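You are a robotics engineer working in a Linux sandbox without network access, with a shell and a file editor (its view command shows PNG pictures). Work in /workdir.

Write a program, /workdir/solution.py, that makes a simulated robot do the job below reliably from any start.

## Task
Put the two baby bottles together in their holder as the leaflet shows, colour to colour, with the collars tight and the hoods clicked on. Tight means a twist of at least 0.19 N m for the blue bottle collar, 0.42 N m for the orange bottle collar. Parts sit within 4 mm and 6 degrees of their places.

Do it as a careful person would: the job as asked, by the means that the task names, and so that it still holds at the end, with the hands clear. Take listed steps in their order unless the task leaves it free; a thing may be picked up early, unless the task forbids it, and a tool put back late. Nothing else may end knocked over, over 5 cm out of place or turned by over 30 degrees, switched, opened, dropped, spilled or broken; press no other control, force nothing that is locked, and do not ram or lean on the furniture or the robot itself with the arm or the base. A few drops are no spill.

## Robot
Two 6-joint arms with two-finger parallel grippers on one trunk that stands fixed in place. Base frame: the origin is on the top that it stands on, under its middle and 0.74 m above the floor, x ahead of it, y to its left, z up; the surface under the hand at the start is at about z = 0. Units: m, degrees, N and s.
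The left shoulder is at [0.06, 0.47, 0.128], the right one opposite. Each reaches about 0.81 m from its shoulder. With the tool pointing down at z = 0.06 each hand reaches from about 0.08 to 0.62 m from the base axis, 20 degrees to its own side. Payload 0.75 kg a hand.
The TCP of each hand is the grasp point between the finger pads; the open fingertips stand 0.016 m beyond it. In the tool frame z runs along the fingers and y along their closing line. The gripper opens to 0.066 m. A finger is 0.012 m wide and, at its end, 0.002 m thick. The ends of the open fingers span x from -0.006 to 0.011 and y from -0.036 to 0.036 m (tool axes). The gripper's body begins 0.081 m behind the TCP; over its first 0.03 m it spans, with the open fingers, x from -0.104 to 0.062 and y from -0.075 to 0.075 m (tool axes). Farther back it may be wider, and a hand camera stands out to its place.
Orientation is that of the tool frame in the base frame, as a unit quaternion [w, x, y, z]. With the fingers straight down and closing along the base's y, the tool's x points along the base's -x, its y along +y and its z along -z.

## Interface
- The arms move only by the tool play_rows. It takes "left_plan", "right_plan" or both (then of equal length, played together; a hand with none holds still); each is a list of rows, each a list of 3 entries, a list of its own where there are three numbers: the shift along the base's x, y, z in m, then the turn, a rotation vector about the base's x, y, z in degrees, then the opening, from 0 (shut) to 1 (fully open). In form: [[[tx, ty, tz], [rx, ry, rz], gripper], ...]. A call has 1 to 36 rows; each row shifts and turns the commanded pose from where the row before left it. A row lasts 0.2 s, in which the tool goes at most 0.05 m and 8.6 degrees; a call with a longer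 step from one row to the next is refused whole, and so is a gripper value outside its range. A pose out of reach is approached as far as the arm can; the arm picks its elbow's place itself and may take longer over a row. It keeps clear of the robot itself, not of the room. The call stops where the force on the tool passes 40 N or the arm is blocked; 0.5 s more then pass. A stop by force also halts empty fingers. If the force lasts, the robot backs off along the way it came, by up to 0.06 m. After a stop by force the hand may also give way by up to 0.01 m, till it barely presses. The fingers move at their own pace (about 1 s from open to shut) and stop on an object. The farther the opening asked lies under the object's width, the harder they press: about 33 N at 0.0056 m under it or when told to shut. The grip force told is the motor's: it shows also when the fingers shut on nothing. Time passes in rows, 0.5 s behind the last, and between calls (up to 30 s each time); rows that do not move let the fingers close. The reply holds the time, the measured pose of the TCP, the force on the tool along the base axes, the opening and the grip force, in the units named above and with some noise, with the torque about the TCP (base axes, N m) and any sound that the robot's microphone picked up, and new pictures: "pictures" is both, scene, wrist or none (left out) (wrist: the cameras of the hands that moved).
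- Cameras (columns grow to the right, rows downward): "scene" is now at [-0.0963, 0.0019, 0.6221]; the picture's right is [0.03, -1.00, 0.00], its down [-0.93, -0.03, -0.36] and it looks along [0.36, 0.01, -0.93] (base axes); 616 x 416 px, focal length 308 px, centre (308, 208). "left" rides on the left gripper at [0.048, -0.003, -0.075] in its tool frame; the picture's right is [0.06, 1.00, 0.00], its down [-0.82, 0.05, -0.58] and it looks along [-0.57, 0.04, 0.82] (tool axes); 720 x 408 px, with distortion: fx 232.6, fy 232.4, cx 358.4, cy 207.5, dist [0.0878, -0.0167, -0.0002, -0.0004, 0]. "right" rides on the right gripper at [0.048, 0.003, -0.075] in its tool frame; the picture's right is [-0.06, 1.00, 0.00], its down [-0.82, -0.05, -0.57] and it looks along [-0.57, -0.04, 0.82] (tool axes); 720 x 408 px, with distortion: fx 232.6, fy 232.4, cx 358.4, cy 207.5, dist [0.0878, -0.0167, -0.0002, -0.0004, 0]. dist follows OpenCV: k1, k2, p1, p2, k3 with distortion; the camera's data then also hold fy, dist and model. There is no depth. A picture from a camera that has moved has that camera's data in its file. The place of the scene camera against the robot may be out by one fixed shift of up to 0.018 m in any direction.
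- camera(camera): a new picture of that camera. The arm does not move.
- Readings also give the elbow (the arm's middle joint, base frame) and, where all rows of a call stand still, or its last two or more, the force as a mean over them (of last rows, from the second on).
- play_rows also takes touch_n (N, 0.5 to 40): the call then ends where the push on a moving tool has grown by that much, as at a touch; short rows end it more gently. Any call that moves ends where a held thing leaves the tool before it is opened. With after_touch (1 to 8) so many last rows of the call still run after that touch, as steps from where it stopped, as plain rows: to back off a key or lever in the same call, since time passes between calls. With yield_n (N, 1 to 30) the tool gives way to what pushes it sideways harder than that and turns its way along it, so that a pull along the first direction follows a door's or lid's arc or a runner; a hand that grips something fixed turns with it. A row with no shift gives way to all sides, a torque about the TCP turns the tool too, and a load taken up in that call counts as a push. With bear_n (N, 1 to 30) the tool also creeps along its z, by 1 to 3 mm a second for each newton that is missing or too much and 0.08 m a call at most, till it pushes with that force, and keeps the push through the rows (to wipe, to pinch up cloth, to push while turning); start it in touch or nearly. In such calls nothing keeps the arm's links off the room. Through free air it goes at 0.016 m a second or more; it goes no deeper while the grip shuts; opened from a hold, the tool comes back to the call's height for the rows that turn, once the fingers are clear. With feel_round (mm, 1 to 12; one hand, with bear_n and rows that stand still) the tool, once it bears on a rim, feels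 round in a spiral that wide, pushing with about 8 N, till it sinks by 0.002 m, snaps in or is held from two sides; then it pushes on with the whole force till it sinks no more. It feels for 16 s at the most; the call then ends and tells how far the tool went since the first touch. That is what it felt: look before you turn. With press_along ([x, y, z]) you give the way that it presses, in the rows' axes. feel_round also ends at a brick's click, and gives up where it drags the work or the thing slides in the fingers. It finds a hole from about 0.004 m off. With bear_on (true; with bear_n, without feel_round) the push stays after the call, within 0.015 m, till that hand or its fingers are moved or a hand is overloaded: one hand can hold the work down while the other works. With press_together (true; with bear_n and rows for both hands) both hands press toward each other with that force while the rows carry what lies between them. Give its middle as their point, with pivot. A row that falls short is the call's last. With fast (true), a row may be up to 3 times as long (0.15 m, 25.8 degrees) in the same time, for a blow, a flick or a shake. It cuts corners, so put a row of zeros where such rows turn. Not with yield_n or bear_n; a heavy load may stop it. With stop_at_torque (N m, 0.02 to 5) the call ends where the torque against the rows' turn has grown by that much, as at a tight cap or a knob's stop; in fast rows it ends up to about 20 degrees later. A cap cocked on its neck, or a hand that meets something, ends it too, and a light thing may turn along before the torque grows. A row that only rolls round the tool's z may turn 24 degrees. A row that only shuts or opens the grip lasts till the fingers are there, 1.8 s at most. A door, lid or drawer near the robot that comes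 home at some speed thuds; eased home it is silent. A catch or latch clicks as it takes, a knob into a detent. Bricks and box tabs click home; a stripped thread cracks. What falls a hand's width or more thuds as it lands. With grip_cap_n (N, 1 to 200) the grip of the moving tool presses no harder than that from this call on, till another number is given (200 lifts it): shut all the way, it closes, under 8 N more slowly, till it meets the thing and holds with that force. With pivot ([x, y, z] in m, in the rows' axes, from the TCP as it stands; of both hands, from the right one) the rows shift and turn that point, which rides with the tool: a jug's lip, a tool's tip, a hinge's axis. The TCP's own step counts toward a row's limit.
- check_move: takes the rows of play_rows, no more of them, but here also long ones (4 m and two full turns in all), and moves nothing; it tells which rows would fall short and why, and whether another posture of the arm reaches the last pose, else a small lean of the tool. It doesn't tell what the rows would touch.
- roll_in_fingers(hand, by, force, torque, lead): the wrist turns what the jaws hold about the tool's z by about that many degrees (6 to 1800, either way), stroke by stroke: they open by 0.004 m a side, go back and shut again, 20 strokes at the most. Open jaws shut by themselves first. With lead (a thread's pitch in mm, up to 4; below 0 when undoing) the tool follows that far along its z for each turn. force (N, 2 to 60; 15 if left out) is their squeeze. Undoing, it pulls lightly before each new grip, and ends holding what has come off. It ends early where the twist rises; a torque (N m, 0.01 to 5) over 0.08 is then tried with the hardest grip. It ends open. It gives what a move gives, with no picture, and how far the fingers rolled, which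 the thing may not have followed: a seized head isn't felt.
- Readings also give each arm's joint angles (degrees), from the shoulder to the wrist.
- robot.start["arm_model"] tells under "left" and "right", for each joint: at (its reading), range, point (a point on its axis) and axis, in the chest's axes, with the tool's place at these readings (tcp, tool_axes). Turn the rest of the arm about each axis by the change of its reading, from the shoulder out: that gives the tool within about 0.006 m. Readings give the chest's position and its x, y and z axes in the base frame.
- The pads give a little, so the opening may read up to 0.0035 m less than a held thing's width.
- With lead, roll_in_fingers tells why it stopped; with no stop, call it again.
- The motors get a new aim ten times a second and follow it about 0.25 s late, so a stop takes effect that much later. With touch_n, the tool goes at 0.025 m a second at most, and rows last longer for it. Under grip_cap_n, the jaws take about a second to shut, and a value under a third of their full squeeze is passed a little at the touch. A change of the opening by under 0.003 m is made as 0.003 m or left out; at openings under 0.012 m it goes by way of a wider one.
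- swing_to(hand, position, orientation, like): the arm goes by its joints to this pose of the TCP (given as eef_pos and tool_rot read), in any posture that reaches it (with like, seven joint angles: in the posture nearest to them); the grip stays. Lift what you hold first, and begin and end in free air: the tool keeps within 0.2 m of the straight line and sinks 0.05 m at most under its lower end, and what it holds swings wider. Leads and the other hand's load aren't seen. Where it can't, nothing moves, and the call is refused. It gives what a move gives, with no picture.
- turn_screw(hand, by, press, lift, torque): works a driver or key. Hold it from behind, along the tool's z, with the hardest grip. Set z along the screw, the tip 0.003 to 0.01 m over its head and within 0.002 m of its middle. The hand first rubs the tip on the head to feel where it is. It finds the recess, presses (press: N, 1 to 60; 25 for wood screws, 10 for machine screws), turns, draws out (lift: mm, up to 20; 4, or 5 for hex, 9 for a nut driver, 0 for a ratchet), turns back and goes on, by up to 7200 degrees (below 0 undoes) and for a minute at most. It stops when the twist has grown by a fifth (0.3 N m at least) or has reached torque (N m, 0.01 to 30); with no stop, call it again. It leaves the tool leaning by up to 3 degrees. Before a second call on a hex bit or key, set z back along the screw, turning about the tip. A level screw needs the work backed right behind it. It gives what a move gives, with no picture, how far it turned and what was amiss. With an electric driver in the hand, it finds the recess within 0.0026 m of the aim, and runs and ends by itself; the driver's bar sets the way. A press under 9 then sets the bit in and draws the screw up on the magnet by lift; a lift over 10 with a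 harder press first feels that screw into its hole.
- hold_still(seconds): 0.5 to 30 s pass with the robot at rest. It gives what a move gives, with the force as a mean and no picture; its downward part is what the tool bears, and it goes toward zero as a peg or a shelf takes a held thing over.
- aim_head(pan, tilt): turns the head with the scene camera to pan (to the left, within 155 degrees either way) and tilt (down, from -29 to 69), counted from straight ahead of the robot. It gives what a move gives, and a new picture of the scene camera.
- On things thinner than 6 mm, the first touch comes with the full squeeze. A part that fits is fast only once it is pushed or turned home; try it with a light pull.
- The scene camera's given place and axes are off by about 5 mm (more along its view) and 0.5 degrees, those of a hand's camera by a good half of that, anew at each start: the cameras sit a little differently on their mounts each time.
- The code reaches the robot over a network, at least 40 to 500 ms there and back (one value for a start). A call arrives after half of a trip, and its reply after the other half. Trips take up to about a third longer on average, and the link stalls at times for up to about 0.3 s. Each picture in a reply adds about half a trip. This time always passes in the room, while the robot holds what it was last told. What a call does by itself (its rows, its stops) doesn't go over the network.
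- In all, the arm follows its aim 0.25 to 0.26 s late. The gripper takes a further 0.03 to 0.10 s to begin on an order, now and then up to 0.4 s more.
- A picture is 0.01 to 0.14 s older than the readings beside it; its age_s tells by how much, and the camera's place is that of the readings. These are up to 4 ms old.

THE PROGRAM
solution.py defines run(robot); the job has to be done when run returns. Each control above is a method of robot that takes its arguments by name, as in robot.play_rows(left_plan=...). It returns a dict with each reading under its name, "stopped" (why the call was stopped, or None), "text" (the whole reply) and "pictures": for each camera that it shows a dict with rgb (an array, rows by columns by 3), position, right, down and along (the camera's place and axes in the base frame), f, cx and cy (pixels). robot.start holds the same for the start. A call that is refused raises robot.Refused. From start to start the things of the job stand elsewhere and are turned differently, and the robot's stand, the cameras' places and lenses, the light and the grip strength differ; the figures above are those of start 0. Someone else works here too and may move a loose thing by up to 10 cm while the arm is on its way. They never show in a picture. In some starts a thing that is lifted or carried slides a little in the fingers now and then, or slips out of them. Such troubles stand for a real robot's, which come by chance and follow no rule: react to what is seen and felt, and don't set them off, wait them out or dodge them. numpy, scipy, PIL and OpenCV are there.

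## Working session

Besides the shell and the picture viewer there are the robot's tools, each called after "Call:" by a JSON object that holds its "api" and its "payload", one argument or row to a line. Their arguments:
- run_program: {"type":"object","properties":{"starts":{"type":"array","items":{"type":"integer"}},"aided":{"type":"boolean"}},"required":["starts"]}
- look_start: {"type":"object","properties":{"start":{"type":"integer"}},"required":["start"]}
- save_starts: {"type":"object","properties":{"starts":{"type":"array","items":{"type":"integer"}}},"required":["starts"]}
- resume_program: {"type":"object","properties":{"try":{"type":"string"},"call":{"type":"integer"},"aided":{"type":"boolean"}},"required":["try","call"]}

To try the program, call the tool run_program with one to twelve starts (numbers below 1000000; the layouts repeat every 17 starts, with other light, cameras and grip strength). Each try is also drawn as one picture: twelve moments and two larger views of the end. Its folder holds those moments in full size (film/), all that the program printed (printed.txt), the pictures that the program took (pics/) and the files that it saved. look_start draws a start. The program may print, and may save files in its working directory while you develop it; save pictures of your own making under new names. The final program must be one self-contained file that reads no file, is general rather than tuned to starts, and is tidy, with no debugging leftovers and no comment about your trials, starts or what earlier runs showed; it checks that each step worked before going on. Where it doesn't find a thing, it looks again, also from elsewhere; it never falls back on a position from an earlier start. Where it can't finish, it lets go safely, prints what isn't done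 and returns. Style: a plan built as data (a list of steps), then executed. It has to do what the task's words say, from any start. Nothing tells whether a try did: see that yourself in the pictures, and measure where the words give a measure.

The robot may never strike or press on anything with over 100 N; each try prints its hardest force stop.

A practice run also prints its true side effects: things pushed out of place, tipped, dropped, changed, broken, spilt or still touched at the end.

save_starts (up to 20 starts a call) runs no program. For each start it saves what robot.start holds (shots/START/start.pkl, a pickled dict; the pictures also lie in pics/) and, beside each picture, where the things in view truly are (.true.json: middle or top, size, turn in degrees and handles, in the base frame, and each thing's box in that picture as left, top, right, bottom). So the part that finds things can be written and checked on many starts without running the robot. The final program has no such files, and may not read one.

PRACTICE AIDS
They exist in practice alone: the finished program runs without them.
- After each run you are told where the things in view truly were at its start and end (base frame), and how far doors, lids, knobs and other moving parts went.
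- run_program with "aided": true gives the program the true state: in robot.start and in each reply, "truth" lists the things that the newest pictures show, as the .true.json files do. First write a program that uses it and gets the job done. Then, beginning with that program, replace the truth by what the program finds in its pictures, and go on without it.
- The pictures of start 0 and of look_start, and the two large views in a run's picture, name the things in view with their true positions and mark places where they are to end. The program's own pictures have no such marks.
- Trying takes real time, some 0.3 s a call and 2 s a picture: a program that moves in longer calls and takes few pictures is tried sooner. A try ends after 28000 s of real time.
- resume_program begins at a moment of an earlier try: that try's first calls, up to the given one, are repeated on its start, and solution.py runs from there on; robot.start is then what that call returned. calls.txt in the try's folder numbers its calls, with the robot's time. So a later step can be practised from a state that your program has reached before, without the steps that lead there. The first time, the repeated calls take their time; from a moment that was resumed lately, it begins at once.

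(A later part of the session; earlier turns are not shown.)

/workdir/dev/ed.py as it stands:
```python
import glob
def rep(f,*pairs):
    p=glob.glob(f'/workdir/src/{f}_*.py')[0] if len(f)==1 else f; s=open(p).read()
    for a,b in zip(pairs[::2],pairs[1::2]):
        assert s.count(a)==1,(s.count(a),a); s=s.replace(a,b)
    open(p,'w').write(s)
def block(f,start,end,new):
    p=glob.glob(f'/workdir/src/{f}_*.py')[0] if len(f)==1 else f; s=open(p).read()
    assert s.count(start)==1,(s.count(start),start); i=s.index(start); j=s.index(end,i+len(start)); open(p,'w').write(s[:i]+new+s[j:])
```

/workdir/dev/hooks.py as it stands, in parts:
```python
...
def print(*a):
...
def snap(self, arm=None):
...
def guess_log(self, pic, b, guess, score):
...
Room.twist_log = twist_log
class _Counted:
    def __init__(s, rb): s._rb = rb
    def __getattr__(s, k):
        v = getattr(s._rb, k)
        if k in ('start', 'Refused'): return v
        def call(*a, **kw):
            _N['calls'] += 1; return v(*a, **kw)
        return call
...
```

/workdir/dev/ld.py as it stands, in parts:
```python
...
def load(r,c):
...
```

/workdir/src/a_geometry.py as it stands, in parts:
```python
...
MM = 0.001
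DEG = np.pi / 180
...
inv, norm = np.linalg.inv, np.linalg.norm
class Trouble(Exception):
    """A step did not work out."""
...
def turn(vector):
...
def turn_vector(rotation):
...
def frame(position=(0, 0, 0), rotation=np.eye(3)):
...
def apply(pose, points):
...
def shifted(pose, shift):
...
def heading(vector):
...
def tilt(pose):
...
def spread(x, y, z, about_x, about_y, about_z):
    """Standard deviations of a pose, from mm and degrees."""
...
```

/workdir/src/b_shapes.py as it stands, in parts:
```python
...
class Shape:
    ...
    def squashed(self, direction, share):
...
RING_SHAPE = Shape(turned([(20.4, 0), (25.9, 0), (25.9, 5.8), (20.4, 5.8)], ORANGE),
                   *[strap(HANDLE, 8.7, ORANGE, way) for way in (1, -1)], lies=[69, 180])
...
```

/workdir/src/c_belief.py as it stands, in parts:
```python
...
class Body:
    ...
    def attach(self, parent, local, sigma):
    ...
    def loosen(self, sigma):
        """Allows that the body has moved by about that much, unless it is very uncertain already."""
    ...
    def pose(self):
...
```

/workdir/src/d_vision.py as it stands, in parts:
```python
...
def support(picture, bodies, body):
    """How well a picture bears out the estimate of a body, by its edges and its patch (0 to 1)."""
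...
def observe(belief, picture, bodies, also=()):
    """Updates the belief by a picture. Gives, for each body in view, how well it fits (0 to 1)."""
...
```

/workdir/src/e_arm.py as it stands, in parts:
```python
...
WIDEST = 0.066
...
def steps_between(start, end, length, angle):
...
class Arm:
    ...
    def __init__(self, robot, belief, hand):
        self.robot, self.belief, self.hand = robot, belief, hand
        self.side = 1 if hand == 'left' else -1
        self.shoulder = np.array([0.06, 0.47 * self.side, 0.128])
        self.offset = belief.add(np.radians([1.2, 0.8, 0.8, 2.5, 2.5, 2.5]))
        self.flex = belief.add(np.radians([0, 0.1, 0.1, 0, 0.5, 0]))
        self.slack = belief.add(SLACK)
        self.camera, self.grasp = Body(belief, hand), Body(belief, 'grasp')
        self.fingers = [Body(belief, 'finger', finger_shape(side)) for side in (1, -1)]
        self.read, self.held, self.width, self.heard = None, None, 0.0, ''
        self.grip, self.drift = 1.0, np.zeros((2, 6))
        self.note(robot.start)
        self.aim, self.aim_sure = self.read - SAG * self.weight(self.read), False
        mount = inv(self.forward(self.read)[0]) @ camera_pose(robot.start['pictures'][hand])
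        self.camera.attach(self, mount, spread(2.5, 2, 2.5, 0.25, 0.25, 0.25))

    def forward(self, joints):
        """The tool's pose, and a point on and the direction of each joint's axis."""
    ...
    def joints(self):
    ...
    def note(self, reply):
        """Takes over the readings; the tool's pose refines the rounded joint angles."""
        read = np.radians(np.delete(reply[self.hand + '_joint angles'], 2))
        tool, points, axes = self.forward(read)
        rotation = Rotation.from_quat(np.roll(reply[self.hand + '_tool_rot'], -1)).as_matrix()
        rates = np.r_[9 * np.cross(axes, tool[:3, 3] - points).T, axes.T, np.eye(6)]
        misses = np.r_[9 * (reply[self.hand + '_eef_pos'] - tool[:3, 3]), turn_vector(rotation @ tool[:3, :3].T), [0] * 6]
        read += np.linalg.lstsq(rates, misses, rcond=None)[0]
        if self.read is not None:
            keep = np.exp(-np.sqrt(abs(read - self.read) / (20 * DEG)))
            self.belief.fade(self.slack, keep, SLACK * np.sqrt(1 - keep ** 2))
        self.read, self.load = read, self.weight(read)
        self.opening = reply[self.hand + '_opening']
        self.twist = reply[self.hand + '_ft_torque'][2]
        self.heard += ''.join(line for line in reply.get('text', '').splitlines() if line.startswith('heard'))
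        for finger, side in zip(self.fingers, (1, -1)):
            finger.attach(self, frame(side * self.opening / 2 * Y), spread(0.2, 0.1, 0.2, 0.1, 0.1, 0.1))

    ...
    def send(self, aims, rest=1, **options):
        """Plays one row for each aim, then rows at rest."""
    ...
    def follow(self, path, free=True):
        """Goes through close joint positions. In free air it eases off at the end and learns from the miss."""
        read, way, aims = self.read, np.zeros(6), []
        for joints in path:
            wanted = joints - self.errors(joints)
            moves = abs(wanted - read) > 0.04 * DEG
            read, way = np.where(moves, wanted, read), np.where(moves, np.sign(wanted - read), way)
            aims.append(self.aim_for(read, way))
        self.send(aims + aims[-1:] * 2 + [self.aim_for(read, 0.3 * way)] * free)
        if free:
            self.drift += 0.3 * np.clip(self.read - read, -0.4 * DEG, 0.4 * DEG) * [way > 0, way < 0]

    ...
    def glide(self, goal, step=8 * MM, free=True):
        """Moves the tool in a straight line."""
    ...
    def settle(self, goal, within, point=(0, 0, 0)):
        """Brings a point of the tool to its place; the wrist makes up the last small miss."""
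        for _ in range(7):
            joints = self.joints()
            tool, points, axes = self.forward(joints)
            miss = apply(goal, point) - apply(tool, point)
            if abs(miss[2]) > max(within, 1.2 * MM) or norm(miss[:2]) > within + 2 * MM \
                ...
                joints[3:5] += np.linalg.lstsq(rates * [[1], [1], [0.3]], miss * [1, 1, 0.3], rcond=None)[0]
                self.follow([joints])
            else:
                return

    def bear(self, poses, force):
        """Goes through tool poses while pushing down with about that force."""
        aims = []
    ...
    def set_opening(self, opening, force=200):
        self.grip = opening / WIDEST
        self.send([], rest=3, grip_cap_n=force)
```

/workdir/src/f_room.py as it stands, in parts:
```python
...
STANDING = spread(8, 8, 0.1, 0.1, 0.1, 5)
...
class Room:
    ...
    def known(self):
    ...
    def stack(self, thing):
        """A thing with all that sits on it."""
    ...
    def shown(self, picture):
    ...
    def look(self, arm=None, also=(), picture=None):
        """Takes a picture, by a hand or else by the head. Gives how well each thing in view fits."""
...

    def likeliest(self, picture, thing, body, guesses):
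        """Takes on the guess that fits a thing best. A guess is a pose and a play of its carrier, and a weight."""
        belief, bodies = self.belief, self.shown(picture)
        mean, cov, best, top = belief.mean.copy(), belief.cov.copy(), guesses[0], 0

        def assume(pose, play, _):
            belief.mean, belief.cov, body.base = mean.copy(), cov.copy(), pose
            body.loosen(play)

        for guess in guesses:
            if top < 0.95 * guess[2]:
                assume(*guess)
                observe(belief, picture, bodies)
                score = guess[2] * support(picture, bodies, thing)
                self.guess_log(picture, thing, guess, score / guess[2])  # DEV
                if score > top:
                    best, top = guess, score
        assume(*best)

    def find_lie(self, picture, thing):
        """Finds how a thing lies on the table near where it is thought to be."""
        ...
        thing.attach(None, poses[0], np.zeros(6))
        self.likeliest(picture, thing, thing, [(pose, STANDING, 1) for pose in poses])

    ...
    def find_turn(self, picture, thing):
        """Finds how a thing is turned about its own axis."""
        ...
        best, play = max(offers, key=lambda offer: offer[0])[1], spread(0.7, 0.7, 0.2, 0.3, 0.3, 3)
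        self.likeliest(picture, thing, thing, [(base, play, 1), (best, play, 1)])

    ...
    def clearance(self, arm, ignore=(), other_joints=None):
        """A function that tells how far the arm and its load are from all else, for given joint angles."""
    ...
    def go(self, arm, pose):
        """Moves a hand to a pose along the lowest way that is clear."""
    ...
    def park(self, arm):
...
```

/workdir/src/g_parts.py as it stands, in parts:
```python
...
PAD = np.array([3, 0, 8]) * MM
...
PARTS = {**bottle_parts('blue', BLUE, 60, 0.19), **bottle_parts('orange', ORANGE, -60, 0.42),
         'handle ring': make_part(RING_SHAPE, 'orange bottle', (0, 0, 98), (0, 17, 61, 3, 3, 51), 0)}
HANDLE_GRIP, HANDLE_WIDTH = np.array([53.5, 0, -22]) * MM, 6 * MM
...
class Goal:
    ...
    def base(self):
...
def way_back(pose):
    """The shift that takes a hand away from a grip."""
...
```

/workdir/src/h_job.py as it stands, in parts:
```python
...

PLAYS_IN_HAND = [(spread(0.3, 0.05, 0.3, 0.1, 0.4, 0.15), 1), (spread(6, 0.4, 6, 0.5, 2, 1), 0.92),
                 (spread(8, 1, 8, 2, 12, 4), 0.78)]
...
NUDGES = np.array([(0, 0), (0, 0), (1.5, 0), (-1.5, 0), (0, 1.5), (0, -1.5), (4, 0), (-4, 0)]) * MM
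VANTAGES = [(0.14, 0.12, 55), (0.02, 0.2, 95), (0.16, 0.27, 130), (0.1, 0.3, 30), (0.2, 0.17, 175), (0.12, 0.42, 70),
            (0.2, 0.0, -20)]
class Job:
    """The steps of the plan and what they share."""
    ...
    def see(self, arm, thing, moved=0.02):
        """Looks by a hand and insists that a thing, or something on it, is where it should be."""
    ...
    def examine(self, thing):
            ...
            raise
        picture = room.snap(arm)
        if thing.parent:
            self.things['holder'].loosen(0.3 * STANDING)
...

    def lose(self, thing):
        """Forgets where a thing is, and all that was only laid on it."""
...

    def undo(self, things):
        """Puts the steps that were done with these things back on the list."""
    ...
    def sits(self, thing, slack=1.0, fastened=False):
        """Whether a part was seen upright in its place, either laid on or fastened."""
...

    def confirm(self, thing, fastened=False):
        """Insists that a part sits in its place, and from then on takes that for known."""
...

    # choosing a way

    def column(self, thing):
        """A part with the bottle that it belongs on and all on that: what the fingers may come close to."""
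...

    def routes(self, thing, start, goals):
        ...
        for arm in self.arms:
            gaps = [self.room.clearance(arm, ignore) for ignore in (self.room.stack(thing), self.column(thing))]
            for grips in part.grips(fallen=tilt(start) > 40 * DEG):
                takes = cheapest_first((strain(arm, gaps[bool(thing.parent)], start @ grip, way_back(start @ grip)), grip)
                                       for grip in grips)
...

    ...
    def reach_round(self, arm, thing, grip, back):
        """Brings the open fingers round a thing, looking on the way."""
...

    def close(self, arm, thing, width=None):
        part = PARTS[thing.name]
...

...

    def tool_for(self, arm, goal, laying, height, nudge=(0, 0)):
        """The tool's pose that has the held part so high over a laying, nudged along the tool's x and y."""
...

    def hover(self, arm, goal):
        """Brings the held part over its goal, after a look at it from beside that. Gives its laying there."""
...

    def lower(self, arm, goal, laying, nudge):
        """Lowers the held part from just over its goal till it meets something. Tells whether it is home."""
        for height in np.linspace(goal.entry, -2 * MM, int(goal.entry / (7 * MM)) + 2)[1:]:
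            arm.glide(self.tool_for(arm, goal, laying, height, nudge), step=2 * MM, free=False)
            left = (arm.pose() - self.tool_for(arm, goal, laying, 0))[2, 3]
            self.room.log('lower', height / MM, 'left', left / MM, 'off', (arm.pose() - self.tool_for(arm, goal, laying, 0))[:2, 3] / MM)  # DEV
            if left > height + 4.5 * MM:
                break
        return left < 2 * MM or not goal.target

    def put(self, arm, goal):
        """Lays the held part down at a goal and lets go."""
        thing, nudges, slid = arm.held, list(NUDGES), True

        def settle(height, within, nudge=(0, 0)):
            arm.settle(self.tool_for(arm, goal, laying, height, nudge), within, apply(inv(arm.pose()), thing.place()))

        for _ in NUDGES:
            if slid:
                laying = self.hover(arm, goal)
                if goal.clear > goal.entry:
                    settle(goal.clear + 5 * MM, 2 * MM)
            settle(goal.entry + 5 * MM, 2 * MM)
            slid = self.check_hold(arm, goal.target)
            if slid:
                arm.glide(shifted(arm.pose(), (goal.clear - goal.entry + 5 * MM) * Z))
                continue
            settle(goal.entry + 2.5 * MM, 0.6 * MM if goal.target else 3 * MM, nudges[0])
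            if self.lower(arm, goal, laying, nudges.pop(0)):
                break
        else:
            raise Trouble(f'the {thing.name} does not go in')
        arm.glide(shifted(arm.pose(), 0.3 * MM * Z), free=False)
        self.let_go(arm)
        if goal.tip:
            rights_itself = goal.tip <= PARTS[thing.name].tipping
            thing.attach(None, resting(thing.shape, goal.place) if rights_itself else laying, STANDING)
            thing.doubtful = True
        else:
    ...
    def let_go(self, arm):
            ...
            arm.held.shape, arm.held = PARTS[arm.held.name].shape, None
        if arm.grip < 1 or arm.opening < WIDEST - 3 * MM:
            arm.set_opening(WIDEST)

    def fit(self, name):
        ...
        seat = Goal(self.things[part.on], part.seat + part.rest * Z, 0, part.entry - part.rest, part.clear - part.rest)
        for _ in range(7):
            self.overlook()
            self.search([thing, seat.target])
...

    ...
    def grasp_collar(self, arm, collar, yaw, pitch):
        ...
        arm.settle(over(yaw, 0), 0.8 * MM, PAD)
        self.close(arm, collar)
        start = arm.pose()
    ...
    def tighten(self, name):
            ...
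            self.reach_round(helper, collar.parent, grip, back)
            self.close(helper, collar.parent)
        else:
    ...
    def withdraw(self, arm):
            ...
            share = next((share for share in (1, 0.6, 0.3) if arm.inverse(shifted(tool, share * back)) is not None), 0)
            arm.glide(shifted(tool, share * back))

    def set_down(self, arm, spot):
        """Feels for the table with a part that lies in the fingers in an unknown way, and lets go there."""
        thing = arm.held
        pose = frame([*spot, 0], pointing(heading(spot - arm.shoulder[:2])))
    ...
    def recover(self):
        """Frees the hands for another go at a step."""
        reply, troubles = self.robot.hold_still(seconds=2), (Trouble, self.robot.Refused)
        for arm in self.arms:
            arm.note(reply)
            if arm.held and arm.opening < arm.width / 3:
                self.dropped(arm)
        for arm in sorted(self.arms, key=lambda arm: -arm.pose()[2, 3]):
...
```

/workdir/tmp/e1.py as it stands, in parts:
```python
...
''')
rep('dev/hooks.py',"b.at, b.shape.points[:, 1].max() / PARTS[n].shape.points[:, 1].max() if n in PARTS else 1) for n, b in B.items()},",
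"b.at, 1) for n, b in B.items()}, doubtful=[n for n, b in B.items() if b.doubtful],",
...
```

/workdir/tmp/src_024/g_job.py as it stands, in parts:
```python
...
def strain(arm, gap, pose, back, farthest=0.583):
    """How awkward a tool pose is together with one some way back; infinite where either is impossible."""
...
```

View /workdir/tmp/m.png

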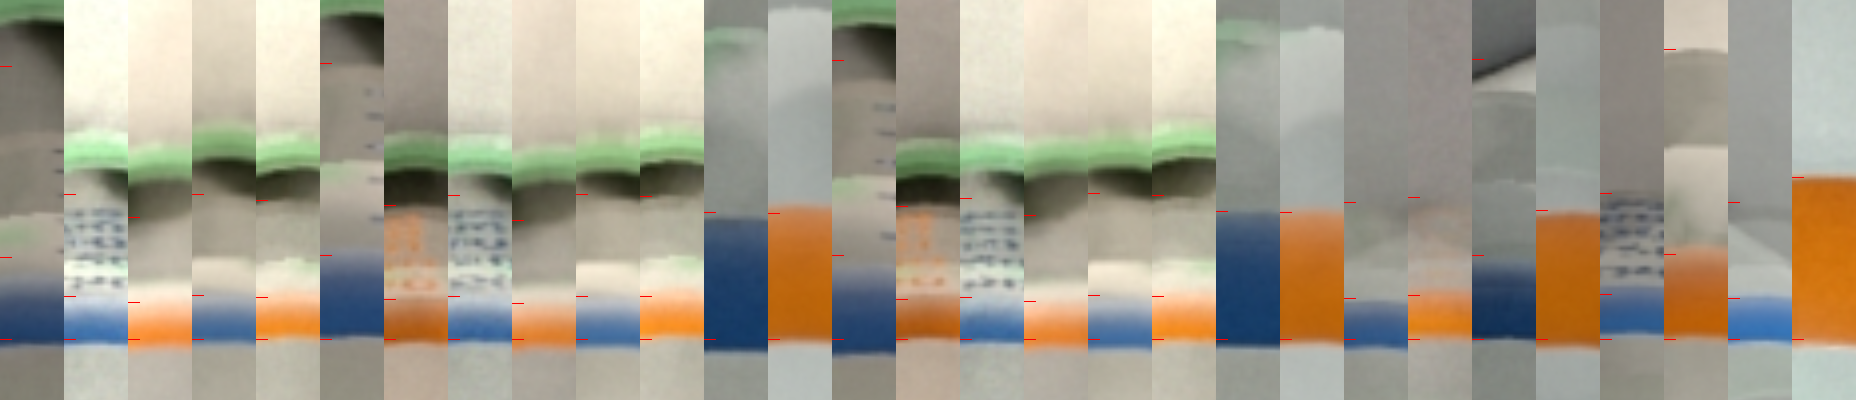

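```bash
cd /workdir && cat > tmp/e.py <<'EOF'
exec(open('/workdir/dev/ed.py').read())
rep('e',"""        self.twist = reply[self.hand + '_ft_torque'][2]
""","""        self.twist, self.push = reply[self.hand + '_ft_torque'][2], reply[self.hand + '_force'][2]
""","""        if free:
            self.drift +=""","""        self.blocked = self.push > 10 and (self.forward(self.read)[0] - self.forward(read)[0])[2, 3] > 2 * MM
        if free and not self.blocked:
            self.drift +=""",
"""                self.follow([joints])
            else:
                return
""","""                self.follow([joints])
            else:
                return
            if attempt and self.blocked:
                return
""","        for _ in range(7):\n            joints = self.joints()","        for attempt in range(7):\n            joints = self.joints()",
"""        self.read, self.held, self.width, self.heard = None, None, 0.0, ''
        self.grip, self.drift = 1.0, np.zeros((2, 6))""","""        self.read, self.held, self.width, self.heard = None, None, WIDEST, ''
        self.grip, self.drift, self.blocked = 1.0, np.zeros((2, 6)), False""",
"""        self.send([], rest=3, grip_cap_n=force)
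""","""        self.send([], rest=3, grip_cap_n=force)

    def open(self):
        \"\"\"Opens the fingers, but not far for a thin thing.\"\"\"
        opening = min(WIDEST, 4 * self.width)
        if self.grip != opening / WIDEST or self.opening < opening - 3 * MM:
            self.set_opening(opening)
""")
block('f','    def likeliest(','    def find_lie','''    def likeliest(self, picture, thing, body, guesses):
        """Takes on the guess that fits a thing best: a pose and a play of the body that carries it, and a handicap."""
        belief, bodies = self.belief, self.shown(picture)
        mean, cov, best, top = belief.mean.copy(), belief.cov.copy(), guesses[0], 0

        def assume(pose, play, _):
            belief.mean, belief.cov, body.base = mean.copy(), cov.copy(), pose
            body.loosen(play)

        for guess in guesses:
            if top + guess[2] < 0.95:
                assume(*guess)
                observe(belief, picture, bodies)
                score = support(picture, bodies, thing) - guess[2]
                self.guess_log(picture, thing, guess, score + guess[2])  # DEV
                if score > top:
                    best, top = guess, score
        assume(*best)

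''')
rep('f','(pose, STANDING, 1)','(pose, STANDING, 0)','[(base, play, 1), (best, play, 1)]','[(base, play, 0), (best, play, 0)]')
block('h','PLAYS_IN_HAND = ','VANTAGES = ','''PLAYS_IN_HAND = [(spread(0.3, 0.05, 0.3, 0.1, 0.4, 0.15), 0), (spread(4, 0.4, 6, 0.5, 1.5, 1), 0.07),
                 (spread(8, 1, 8, 2, 12, 4), 0.19)]
PLAYS_AT_REST = [(spread(0.3, 0.3, 0.2, 0.5, 0.5, 0.5), 0), (spread(3, 3, 2, 4, 4, 4), 0.12),
                 (spread(9, 9, 6, 15, 15, 15), 0.22)]
WOBBLING = spread(1, 1, 0.5, 1, 1, 0)
NUDGES = np.array([(0, 0), (0, 0), (1, 0), (-1, 0), (0, 1), (0, -1), (2, 0), (-2, 0)])
''')
block('h','        picture = room.snap(arm)\n        if thing.parent:','    def lose(','''        picture, chain = room.snap(arm), [thing]
        if thing.parent:
            self.things['holder'].loosen(0.3 * STANDING)
            chain = [thing.parent, thing] if thing.parent.parent else chain
            for part in room.stack(chain[0]):
                self.seat(part)
            if thing.shape is RING_SHAPE:
                room.find_turn(picture, thing)
        elif thing.name in PARTS:
            room.find_lie(picture, thing)
        for body in chain:
            room.likeliest(picture, thing, body, [(body.base, *play) for play in PLAYS_AT_REST])
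        fit = room.look(arm, picture=picture).get(thing, 1 if thing.parent else 0)
        room.log('examined', thing.name, fit, [round(tilt(body.pose()) / DEG, 1) for body in chain])  # DEV
        room.park(arm)
        thing.doubtful = False
        if fit < (0.4 if thing.parent else 0.55):
            room.refuted += [(thing.shape, middle)] * (not thing.parent)
            self.lose(thing)
        self.undo([body for body in chain if body.parent and not self.sits(body, 1.5) and not self.fastened(body)])

''')
block('h','    def confirm(self','    # choosing a way','''    def seat(self, thing, fastened=False):
        """Takes a part to be upright in its place."""
        part, local, ring = PARTS[thing.name], thing.local(), thing.shape is RING_SHAPE
        fastened = fastened or self.fastened(thing)
        play = 1.5 * MM * (ring or part.on == 'holder')
        place = part.seat + np.clip(local[:3, 3] - part.seat, [-play, -play, 0], [play, play, part.rest * (not fastened)])
        sigma = spread(0.5, 0.5, 0.4, 0.3, 0.3, ring) * (0.4 if fastened else 1)
        thing.attach(thing.parent, frame(place, turn(heading(local[:, 0]) * Z)), sigma)

    def confirm(self, thing, fastened=False):
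        """Insists that a part sits in its place, and from then on takes that for known."""
        self.room.log('confirm', thing.name, (thing.local()[:3, 3] - PARTS[thing.name].seat) / MM, tilt(thing.local()) / DEG)  # DEV
        if not self.sits(thing, fastened=fastened):
            thing.doubtful = True
            raise Trouble(f'the {thing.name} does not sit right')
        self.seat(thing, fastened)

''')
rep('h',"""            gaps = [self.room.clearance(arm, ignore) for ignore in (self.room.stack(thing), self.column(thing))]
""","""            from_gap = self.room.clearance(arm, self.column(thing) if thing.parent and thing.parent.parent else [thing])
            gaps = [self.room.clearance(arm, ignore) for ignore in (self.room.stack(thing), self.column(thing))]
""","strain(arm, gaps[bool(thing.parent)], start @ grip","strain(arm, from_gap, start @ grip")
block('h','    def close(self','    def tool_for','''    def close(self, arm, thing, width):
        arm.set_opening(0, PARTS[thing.name].squeeze)
        self.room.log('closed', thing.name, arm.opening)  # DEV
        if abs(arm.opening - width) > min(5 * MM, 0.7 * width):
            thing.doubtful = True
            raise Trouble(f'the fingers missed the {thing.name}')

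    def take(self, arm, thing, grip):
        pad = grip @ frame(PAD)
        arm.width = HANDLE_WIDTH if abs(pad[0, 3]) > 0.03 else PARTS[thing.name].width
        arm.open()
        self.reach_round(arm, thing, grip, way_back(thing.pose() @ grip))
        self.close(arm, thing, arm.width)
        held = inv(arm.pose()) @ thing.pose() @ pad
        arm.grasp.attach(arm, frame(held[:3, 3] * [1, 0, 1], turn(turn_vector(held[:3, :3]) * Y)),
                         spread(1, 0.3, 0.7, 0.5, 0.7, 2))
        thing.attach(arm.grasp, inv(pad), np.zeros(6))
        arm.held = thing
        arm.glide(shifted(arm.pose(), 0.04 * Z))

    def check_hold(self, arm, target=None):
        """Looks how the part lies in the fingers, and where its target is."""
        thing, part, picture = arm.held, PARTS[arm.held.name], self.room.snap(arm)
        if part.squeeze < 20:
            share = np.clip((arm.opening + 0.5 * MM) / (part.width + 2.5 * MM), 0.85, 1)
            thing.shape = part.shape.squashed(thing.base[1, :3], share)
        self.room.likeliest(picture, thing, arm.grasp, [(arm.grasp.base, *play) for play in PLAYS_IN_HAND])
        fits = self.room.look(arm, picture=picture)
        if fits.get(thing, 0) < 0.4:
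            raise Trouble(f'the {thing.name} does not show in the fingers')
        if target and max([fits[body] for body in self.room.stack(target) if body in fits], default=1) < 0.5:
            self.see(arm, target)

''')
block('h','    def lower(self','        arm.glide(shifted(arm.pose(), 0.3 * MM * Z), free=False)\n        self.let_go','''    def lower(self, arm, goal, laying, nudge):
        """Lowers the held part from just over its goal till it meets something. Tells whether it is home."""
        def left():
            return (arm.pose() - self.tool_for(arm, goal, laying, 0))[2, 3]

        for height in np.linspace(goal.entry, -2 * MM, int(goal.entry / (7 * MM)) + 2)[1:]:
            if not arm.blocked:
                arm.glide(self.tool_for(arm, goal, laying, height, nudge), step=2 * MM, free=False)
            self.room.log('lower', height / MM, 'left', left() / MM, 'off', (arm.pose() - self.tool_for(arm, goal, laying, 0))[:2, 3] / MM, arm.push)  # DEV
            if left() > height + 4.5 * MM:
                break
        arm.glide(shifted(arm.pose(), 0.3 * MM * Z), free=False)
        home = max(2 * MM, goal.entry / 3) if goal.target else np.inf
        if left() > home:
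            self.check_hold(arm)
        return left() < home

    def put(self, arm, goal):
        """Lays the held part down at a goal and lets go."""
        thing, laying = arm.held, self.hover(arm, goal)

        def settle(height, within, nudge=(0, 0)):
            tool = self.tool_for(arm, goal, laying, height, nudge)
            if steps_between(arm.pose(), tool, np.inf, 20 * DEG) > 1:
                raise Trouble(f'the {thing.name} has turned in the fingers')
            arm.settle(tool, within, apply(inv(arm.pose()), thing.place()))

        if goal.clear > goal.entry:
            settle(goal.clear + 5 * MM, 2 * MM)
        for nudge in NUDGES * max(1.5 * MM, goal.entry / 7):
            settle(goal.entry + 5 * MM, 2 * MM)
            self.check_hold(arm, goal.target)
            settle(goal.entry + 2.5 * MM, 0.6 * MM if goal.target else 3 * MM, nudge)
            if self.lower(arm, goal, laying, nudge):
                break
        else:
            raise Trouble(f'the {thing.name} does not go in')
''')
rep('h','''        arm.glide(shifted(arm.pose(), 0.3 * MM * Z), free=False)
        self.let_go''','        self.let_go','''        if arm.grip < 1 or arm.opening < WIDEST - 3 * MM:
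            arm.set_opening(WIDEST)
''','        arm.open()\n','self.close(arm, collar)','self.close(arm, collar, PARTS[collar.name].width)',
'self.close(helper, collar.parent)','self.close(helper, collar.parent, PARTS[collar.parent.name].width)',
'''            arm.glide(shifted(tool, share * back))
''','''            arm.glide(shifted(tool, share * back))
        if not arm.held:
            arm.width = WIDEST
            arm.open()
''','self.robot.hold_still(seconds=2)','self.robot.hold_still(seconds=3)',
'''            if arm.held and arm.opening < arm.width / 3:
                self.dropped''','''            if arm.slipped():
                self.dropped''','if arm.held and arm.opening < arm.width / 3:','if arm.slipped():')
rep('e','''    def open(self):''','''    def slipped(self):
        return self.held and self.opening < min(self.width / 3, 5 * MM)

    def open(self):''')
rep('dev/hooks.py','class _Counted:','''DROPS = {}
def _drop(job, arm, when):
    key = int(round(job.robot.start['left_eef_pos'][0] * 1e4)); D = DROPS.get(key, DROPS.get(0, {})); n = arm.held.name
    if D.get(n, (0,))[0] == when:
        _, z, ang = D.pop(n); P = arm.pose()
        if when == 'take': arm.glide(shifted(P, z * Z) @ frame(rotation=turn(-ang * DEG * Y)))
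        arm.set_opening(WIDEST); arm.set_opening(0); raise Trouble('dev drop')
_take, _check_hold = Job.take, Job.check_hold
def take(self, arm, thing, grip): _take(self, arm, thing, grip); _drop(self, arm, 'take')
def check_hold(self, arm, target=None): _drop(self, arm, 'over' if target else 'aside'); _check_hold(self, arm, target)
Job.take, Job.check_hold = take, check_hold
class _Counted:''')
EOF
python3 tmp/e.py && python3 - <<'EOF'
import pickle
for n in range(0,20): print(n,int(round(pickle.load(open(f'/workdir/shots/{n}/start.pkl','rb'))['left_eef_pos'][0]*1e4)),end='; ')
EOF
```

```text
0 3538; 1 3951; 2 3264; 3 3239; 4 3487; 5 3455; 6 2882; 7 3621; 8 3741; 9 3646; 10 3519; 11 3018; 12 3353; 13 3182; 14 3492; 15 3306; 16 3746; 17 3198; 18 2878; 19 3352; 
```

```bash
cd /workdir; wc -l src/*; cat dev/build.py
```

```text
   83 src/a_geometry.py
   97 src/b_shapes.py
   60 src/c_belief.py
  275 src/d_vision.py
  274 src/e_arm.py
  253 src/f_room.py
  108 src/g_parts.py
  625 src/h_job.py
   48 src/i_plan.py
 1823 total
import glob,sys
s=''.join(open(f).read() for f in sorted(glob.glob('/workdir/src/*.py')))
if sys.argv[1:2]==['final']: s=''.join(l for l in s.splitlines(True) if '# DEV' not in l)
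else: s+=open('/workdir/dev/hooks.py').read()+''.join(a+'\n' for a in sys.argv[1:])
compile(s,'solution.py','exec'); open('/workdir/solution.py','w').write(s); print(len(s.splitlines()),'lines')
```

```bash
cd /workdir; cat src/a_geometry.py src/b_shapes.py src/c_belief.py
```

```text
"""Puts two baby bottles together in their holder.

The outlines of known shapes are fitted to the pictures. One Kalman filter holds
the poses of all things together with the errors of the joints and the camera
mounts, so every picture also calibrates the arm that took it. PLAN, at the end,
lists the steps. Units: metres, radians and newtons; shapes are given in mm.
"""
import itertools
from collections import Counter, namedtuple
from contextlib import suppress
from dataclasses import dataclass
from functools import cached_property

import cv2
import numpy as np
from scipy.linalg import block_diag
from scipy.spatial import cKDTree
from scipy.spatial.transform import Rotation

MM = 0.001
DEG = np.pi / 180
X, Y, Z = np.eye(3)
inv, norm = np.linalg.inv, np.linalg.norm


class Trouble(Exception):
    """A step did not work out."""


# ---------------------------------------------------------------- geometry

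def turn(vector):
    return cv2.Rodrigues(np.asarray(vector, float))[0]


def turn_vector(rotation):
    return Rotation.from_matrix(rotation).as_rotvec()


def frame(position=(0, 0, 0), rotation=np.eye(3)):
    pose = np.eye(4)
    pose[:3, :3], pose[:3, 3] = rotation, position
    return pose


def apply(pose, points):
    return np.asarray(points) @ pose[:3, :3].T + pose[:3, 3]


def shifted(pose, shift):
    return frame(shift) @ pose


def pivoted(point, vector):
    """A turn about an axis through a point."""
    return frame(point, turn(vector)) @ frame(-np.asarray(point))


def unit(vectors):
    return vectors / (norm(vectors, axis=-1, keepdims=True) + 1e-20)


def heading(vector):
    return np.arctan2(vector[1], vector[0])


def wrap(angle, period=2 * np.pi):
    return (angle + period / 2) % period - period / 2


def tilt(pose):
    return np.arccos(np.clip(pose[2, 2], -1, 1))


def ramp(value, zero, one):
    return np.clip((value - zero) / (one - zero), 0, 1)


def spread(x, y, z, about_x, about_y, about_z):
    """Standard deviations of a pose, from mm and degrees."""
    return np.array([x * MM, y * MM, z * MM, about_x * DEG, about_y * DEG, about_z * DEG])


# ---------------------------------------------------------------- shapes

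NOTHING, SHADE, PLAIN, CLEAR, DARK, WHITE, GREEN, TEAL, BLUE, ORANGE, AMBER = range(11)


def turned(profile, paint, x=0, sides=40):
    """Rings of a solid of revolution; the (r, z) profile runs anticlockwise."""
    r, z = np.array(profile, float).T[:, :, None]
    angle = np.arange(sides) * 2 * np.pi / sides
    rings = np.stack([x + r * np.cos(angle), r * np.sin(angle), z + 0 * angle], -1)
    return rings, paint


def bar(sections, paint):
    """Rings of a solid through four-cornered sections, closed at both ends."""
    sections = np.array(sections, float)
    first, last = [np.tile(end.mean(0), (1, 4, 1)) for end in sections[[0, -1]]]
    return np.concatenate([first, sections, last]), paint


def strap(sections, half_width, paint, way=1):
    """A bar of even width in y; each section is (outer x, outer z, inner x, inner z)."""
    w = half_width
    corners = [[(a, -w, b), (c, -w, d), (c, w, d), (a, w, b)] for a, b, c, d in sections]
    return bar(np.array(corners) * (way, way, 1), paint)


class Shape:
    """Closed, painted surfaces of four-sided faces, and the tilts at which they lie when fallen over."""

    def __init__(self, *solids, lies=()):
        self.solids, self.lies = solids, np.radians(lies)
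        points, faces, across, paints = [], [], [], []
        for rings, paint in solids:
            at = sum(map(len, points)) + np.arange(rings[..., 0].size).reshape(rings.shape[:2])
            beside, above = np.roll(at, -1, 1), np.roll(at, -1, 0)
            points.append(rings.reshape(-1, 3) * MM)
            faces.append(np.stack([at, beside, np.roll(above, -1, 1), above], -1).reshape(-1, 4))
            across.append(np.stack([np.roll(at, 1, 0), beside, above, np.roll(at, 1, 1)], -1).reshape(-1, 4))
            paints.append(np.broadcast_to(paint, at.T.shape).T.ravel())
        self.points, self.faces, self.across, self.paints = map(np.concatenate, (points, faces, across, paints))
        corners = self.points[self.faces]
        self.normals = unit(np.cross(corners[:, 2] - corners[:, 0], corners[:, 3] - corners[:, 1]))
        self.colour = self.paints.max()
        self.coloured = self.points[np.unique(self.faces[self.paints == self.colour])]
        self.middle = (self.points.min(0) + self.points.max(0)) / 2
        self.radius = norm(self.points - self.middle, axis=1).max()

    @cached_property
    def cloud(self):
        """Points all over the surface."""
        cloud = []
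        for a, b, c, d in self.points[self.faces]:
            across, along = [int(norm(side) / (8 * MM)) + 2 for side in (b - a, d - a)]
            cloud.append(np.linspace(np.linspace(a, b, across), np.linspace(d, c, across), along).reshape(-1, 3))
        cloud = np.concatenate(cloud)
        return cloud[np.unique(np.round(cloud / (4 * MM)), axis=0, return_index=True)[1]]

    def squashed(self, direction, share):
        squash = np.eye(3) - (1 - share) * np.outer(direction, direction)
        return Shape(*[(rings @ squash, paint) for rings, paint in self.solids])


def bottle_shape(colour):
    profile = [(0, 0), (26.9, 0), (26.9, 69.9), (26.9, 86.3), (26.9, 91), (19, 99), (19, 115), (0, 115)]
    return Shape(turned(profile, [PLAIN, CLEAR, colour] + [PLAIN] * 5), lies=[90])


def collar_shape(colour):
    profile = [(20, 0), (25.1, 0), (25.1, 10.8), (21.1, 10.8), (21.1, 16.9), (15.4, 16.9), (15.4, 13.5), (20, 13.5)]
    return Shape(turned(profile, [colour] * 5 + [SHADE] * 3), lies=[90, 180])


def hood_shape(colour):
    profile = [(0, 0), (24.7, 0), (24.7, 25.2), (20.5, 36), (18.4, 42), (15, 44), (0, 44)]
    return Shape(turned(profile, colour), lies=[90, 180])


def finger_shape(side):
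    sections = [(26, -33, 5, 36, -80), (22, -23, 5, 28, -50), (16.7, -15, 3.5, 16.4, -25), (8.4, -1.5, 0.05, 1.9, 16)]
    corners = [[(x, side * y, z) for x, y in ((near, gap), (near, gap + thick), (far, gap + thick), (far, gap))][::side]
               for near, far, gap, thick, z in sections]
    return Shape(bar(corners, [PLAIN] * 3 + [DARK, DARK, PLAIN]))


HANDLE = [(24, 5.8, 24, 0), (45.9, 5.8, 43.2, 0), (57, -6.7, 50.2, -8.2), (56.5, -35.4, 50.3, -34.4),
          (51.4, -44.1, 45.2, -42.1)]
RING_SHAPE = Shape(turned([(20.4, 0), (25.9, 0), (25.9, 5.8), (20.4, 5.8)], ORANGE),
                   *[strap(HANDLE, 8.7, ORANGE, way) for way in (1, -1)], lies=[69, 180])
TEAT_SHAPE = Shape(turned([(0, 0), (13.6, 0), (13.6, 5.1), (19, 5.1), (19, 6.7), (15, 6.7), (15.7, 12), (13, 23),
                           (7.5, 27.8), (5, 30), (5.8, 37.4), (4, 41.1), (0, 41.1)], AMBER), lies=[111])
HOLDER_SHAPE = Shape(strap([(-114.6, 5, -114.6, 0), (114.6, 5, 114.6, 0)], 42.1, [[PLAIN]] * 3 + [[WHITE]]),
                     *[turned([(28.5, 5), (31.7, 5), (31.7, 28.6), (28.5, 28.6)], GREEN, x) for x in (-60, 60)])
MUG_SHAPE = Shape(turned([(0, 0), (40, 0), (40, 96), (0, 96)], [TEAL, TEAL, PLAIN, PLAIN]))
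LEAFLET_SHAPE = Shape(strap([(0, 2, 2, 0), (191, 265, 193, 263)], 210, WHITE))


# ---------------------------------------------------------------- estimated poses

class Belief:
    """Mean and covariance of everything that is estimated."""

    def __init__(self):
        self.mean, self.cov = np.zeros(0), np.zeros((0, 0))

    def add(self, sigma):
        self.mean = np.r_[self.mean, np.zeros(len(sigma))]
        self.cov = block_diag(self.cov, np.diag(np.square(sigma)))
        return slice(len(self.mean) - len(sigma), len(self.mean))

    def fade(self, at, keep, sigma):
        """Keeps that share of an estimate and adds independent uncertainty."""
        keep = np.broadcast_to(keep, len(sigma))
        self.mean[at] *= keep
        self.cov[at] *= keep[:, None]
        self.cov[:, at] *= keep
        self.cov[at, at] += np.diag(np.square(sigma))


class Body:
    """A rigid thing with an uncertain pose on its parent; no parent means the table."""

    def __init__(self, belief, name, shape=None):
        self.belief, self.name, self.shape = belief, name, shape
        self.at = belief.add(np.zeros(6))
        self.parent, self.base = None, frame()
        self.known = self.doubtful = False

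    def attach(self, parent, local, sigma):
        self.parent, self.base, self.known = parent, local, True
        self.belief.fade(self.at, 0, sigma)

    def loosen(self, sigma):
        """Allows that the body has moved by about that much, unless it is very uncertain already."""
        self.belief.fade(self.at, 1, sigma * (np.diag(self.belief.cov)[self.at] < spread(12, 12, 12, 8, 8, 8) ** 2))

    def local(self):
        error = self.belief.mean[self.at]
        return frame(self.base[:3, 3] + error[:3], turn(error[3:]) @ self.base[:3, :3])

    def pose(self):
        return self.parent.pose() @ self.local() if self.parent else self.local()

    def place(self):
        return self.pose()[:3, 3]

    def twists(self):
        """How the body moves (velocity at the origin, spin) with each estimated number."""
        if self.parent:
            outer, twists = self.parent.pose(), self.parent.twists()
        else:
            outer, twists = frame(), np.zeros((6, len(self.belief.mean)))
        axes, origin = outer[:3, :3], apply(outer, self.local()[:3, 3])
        twists[:, self.at] = np.block([[axes, np.cross(origin, axes.T).T], [np.zeros((3, 3)), axes]])
        return twists
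```

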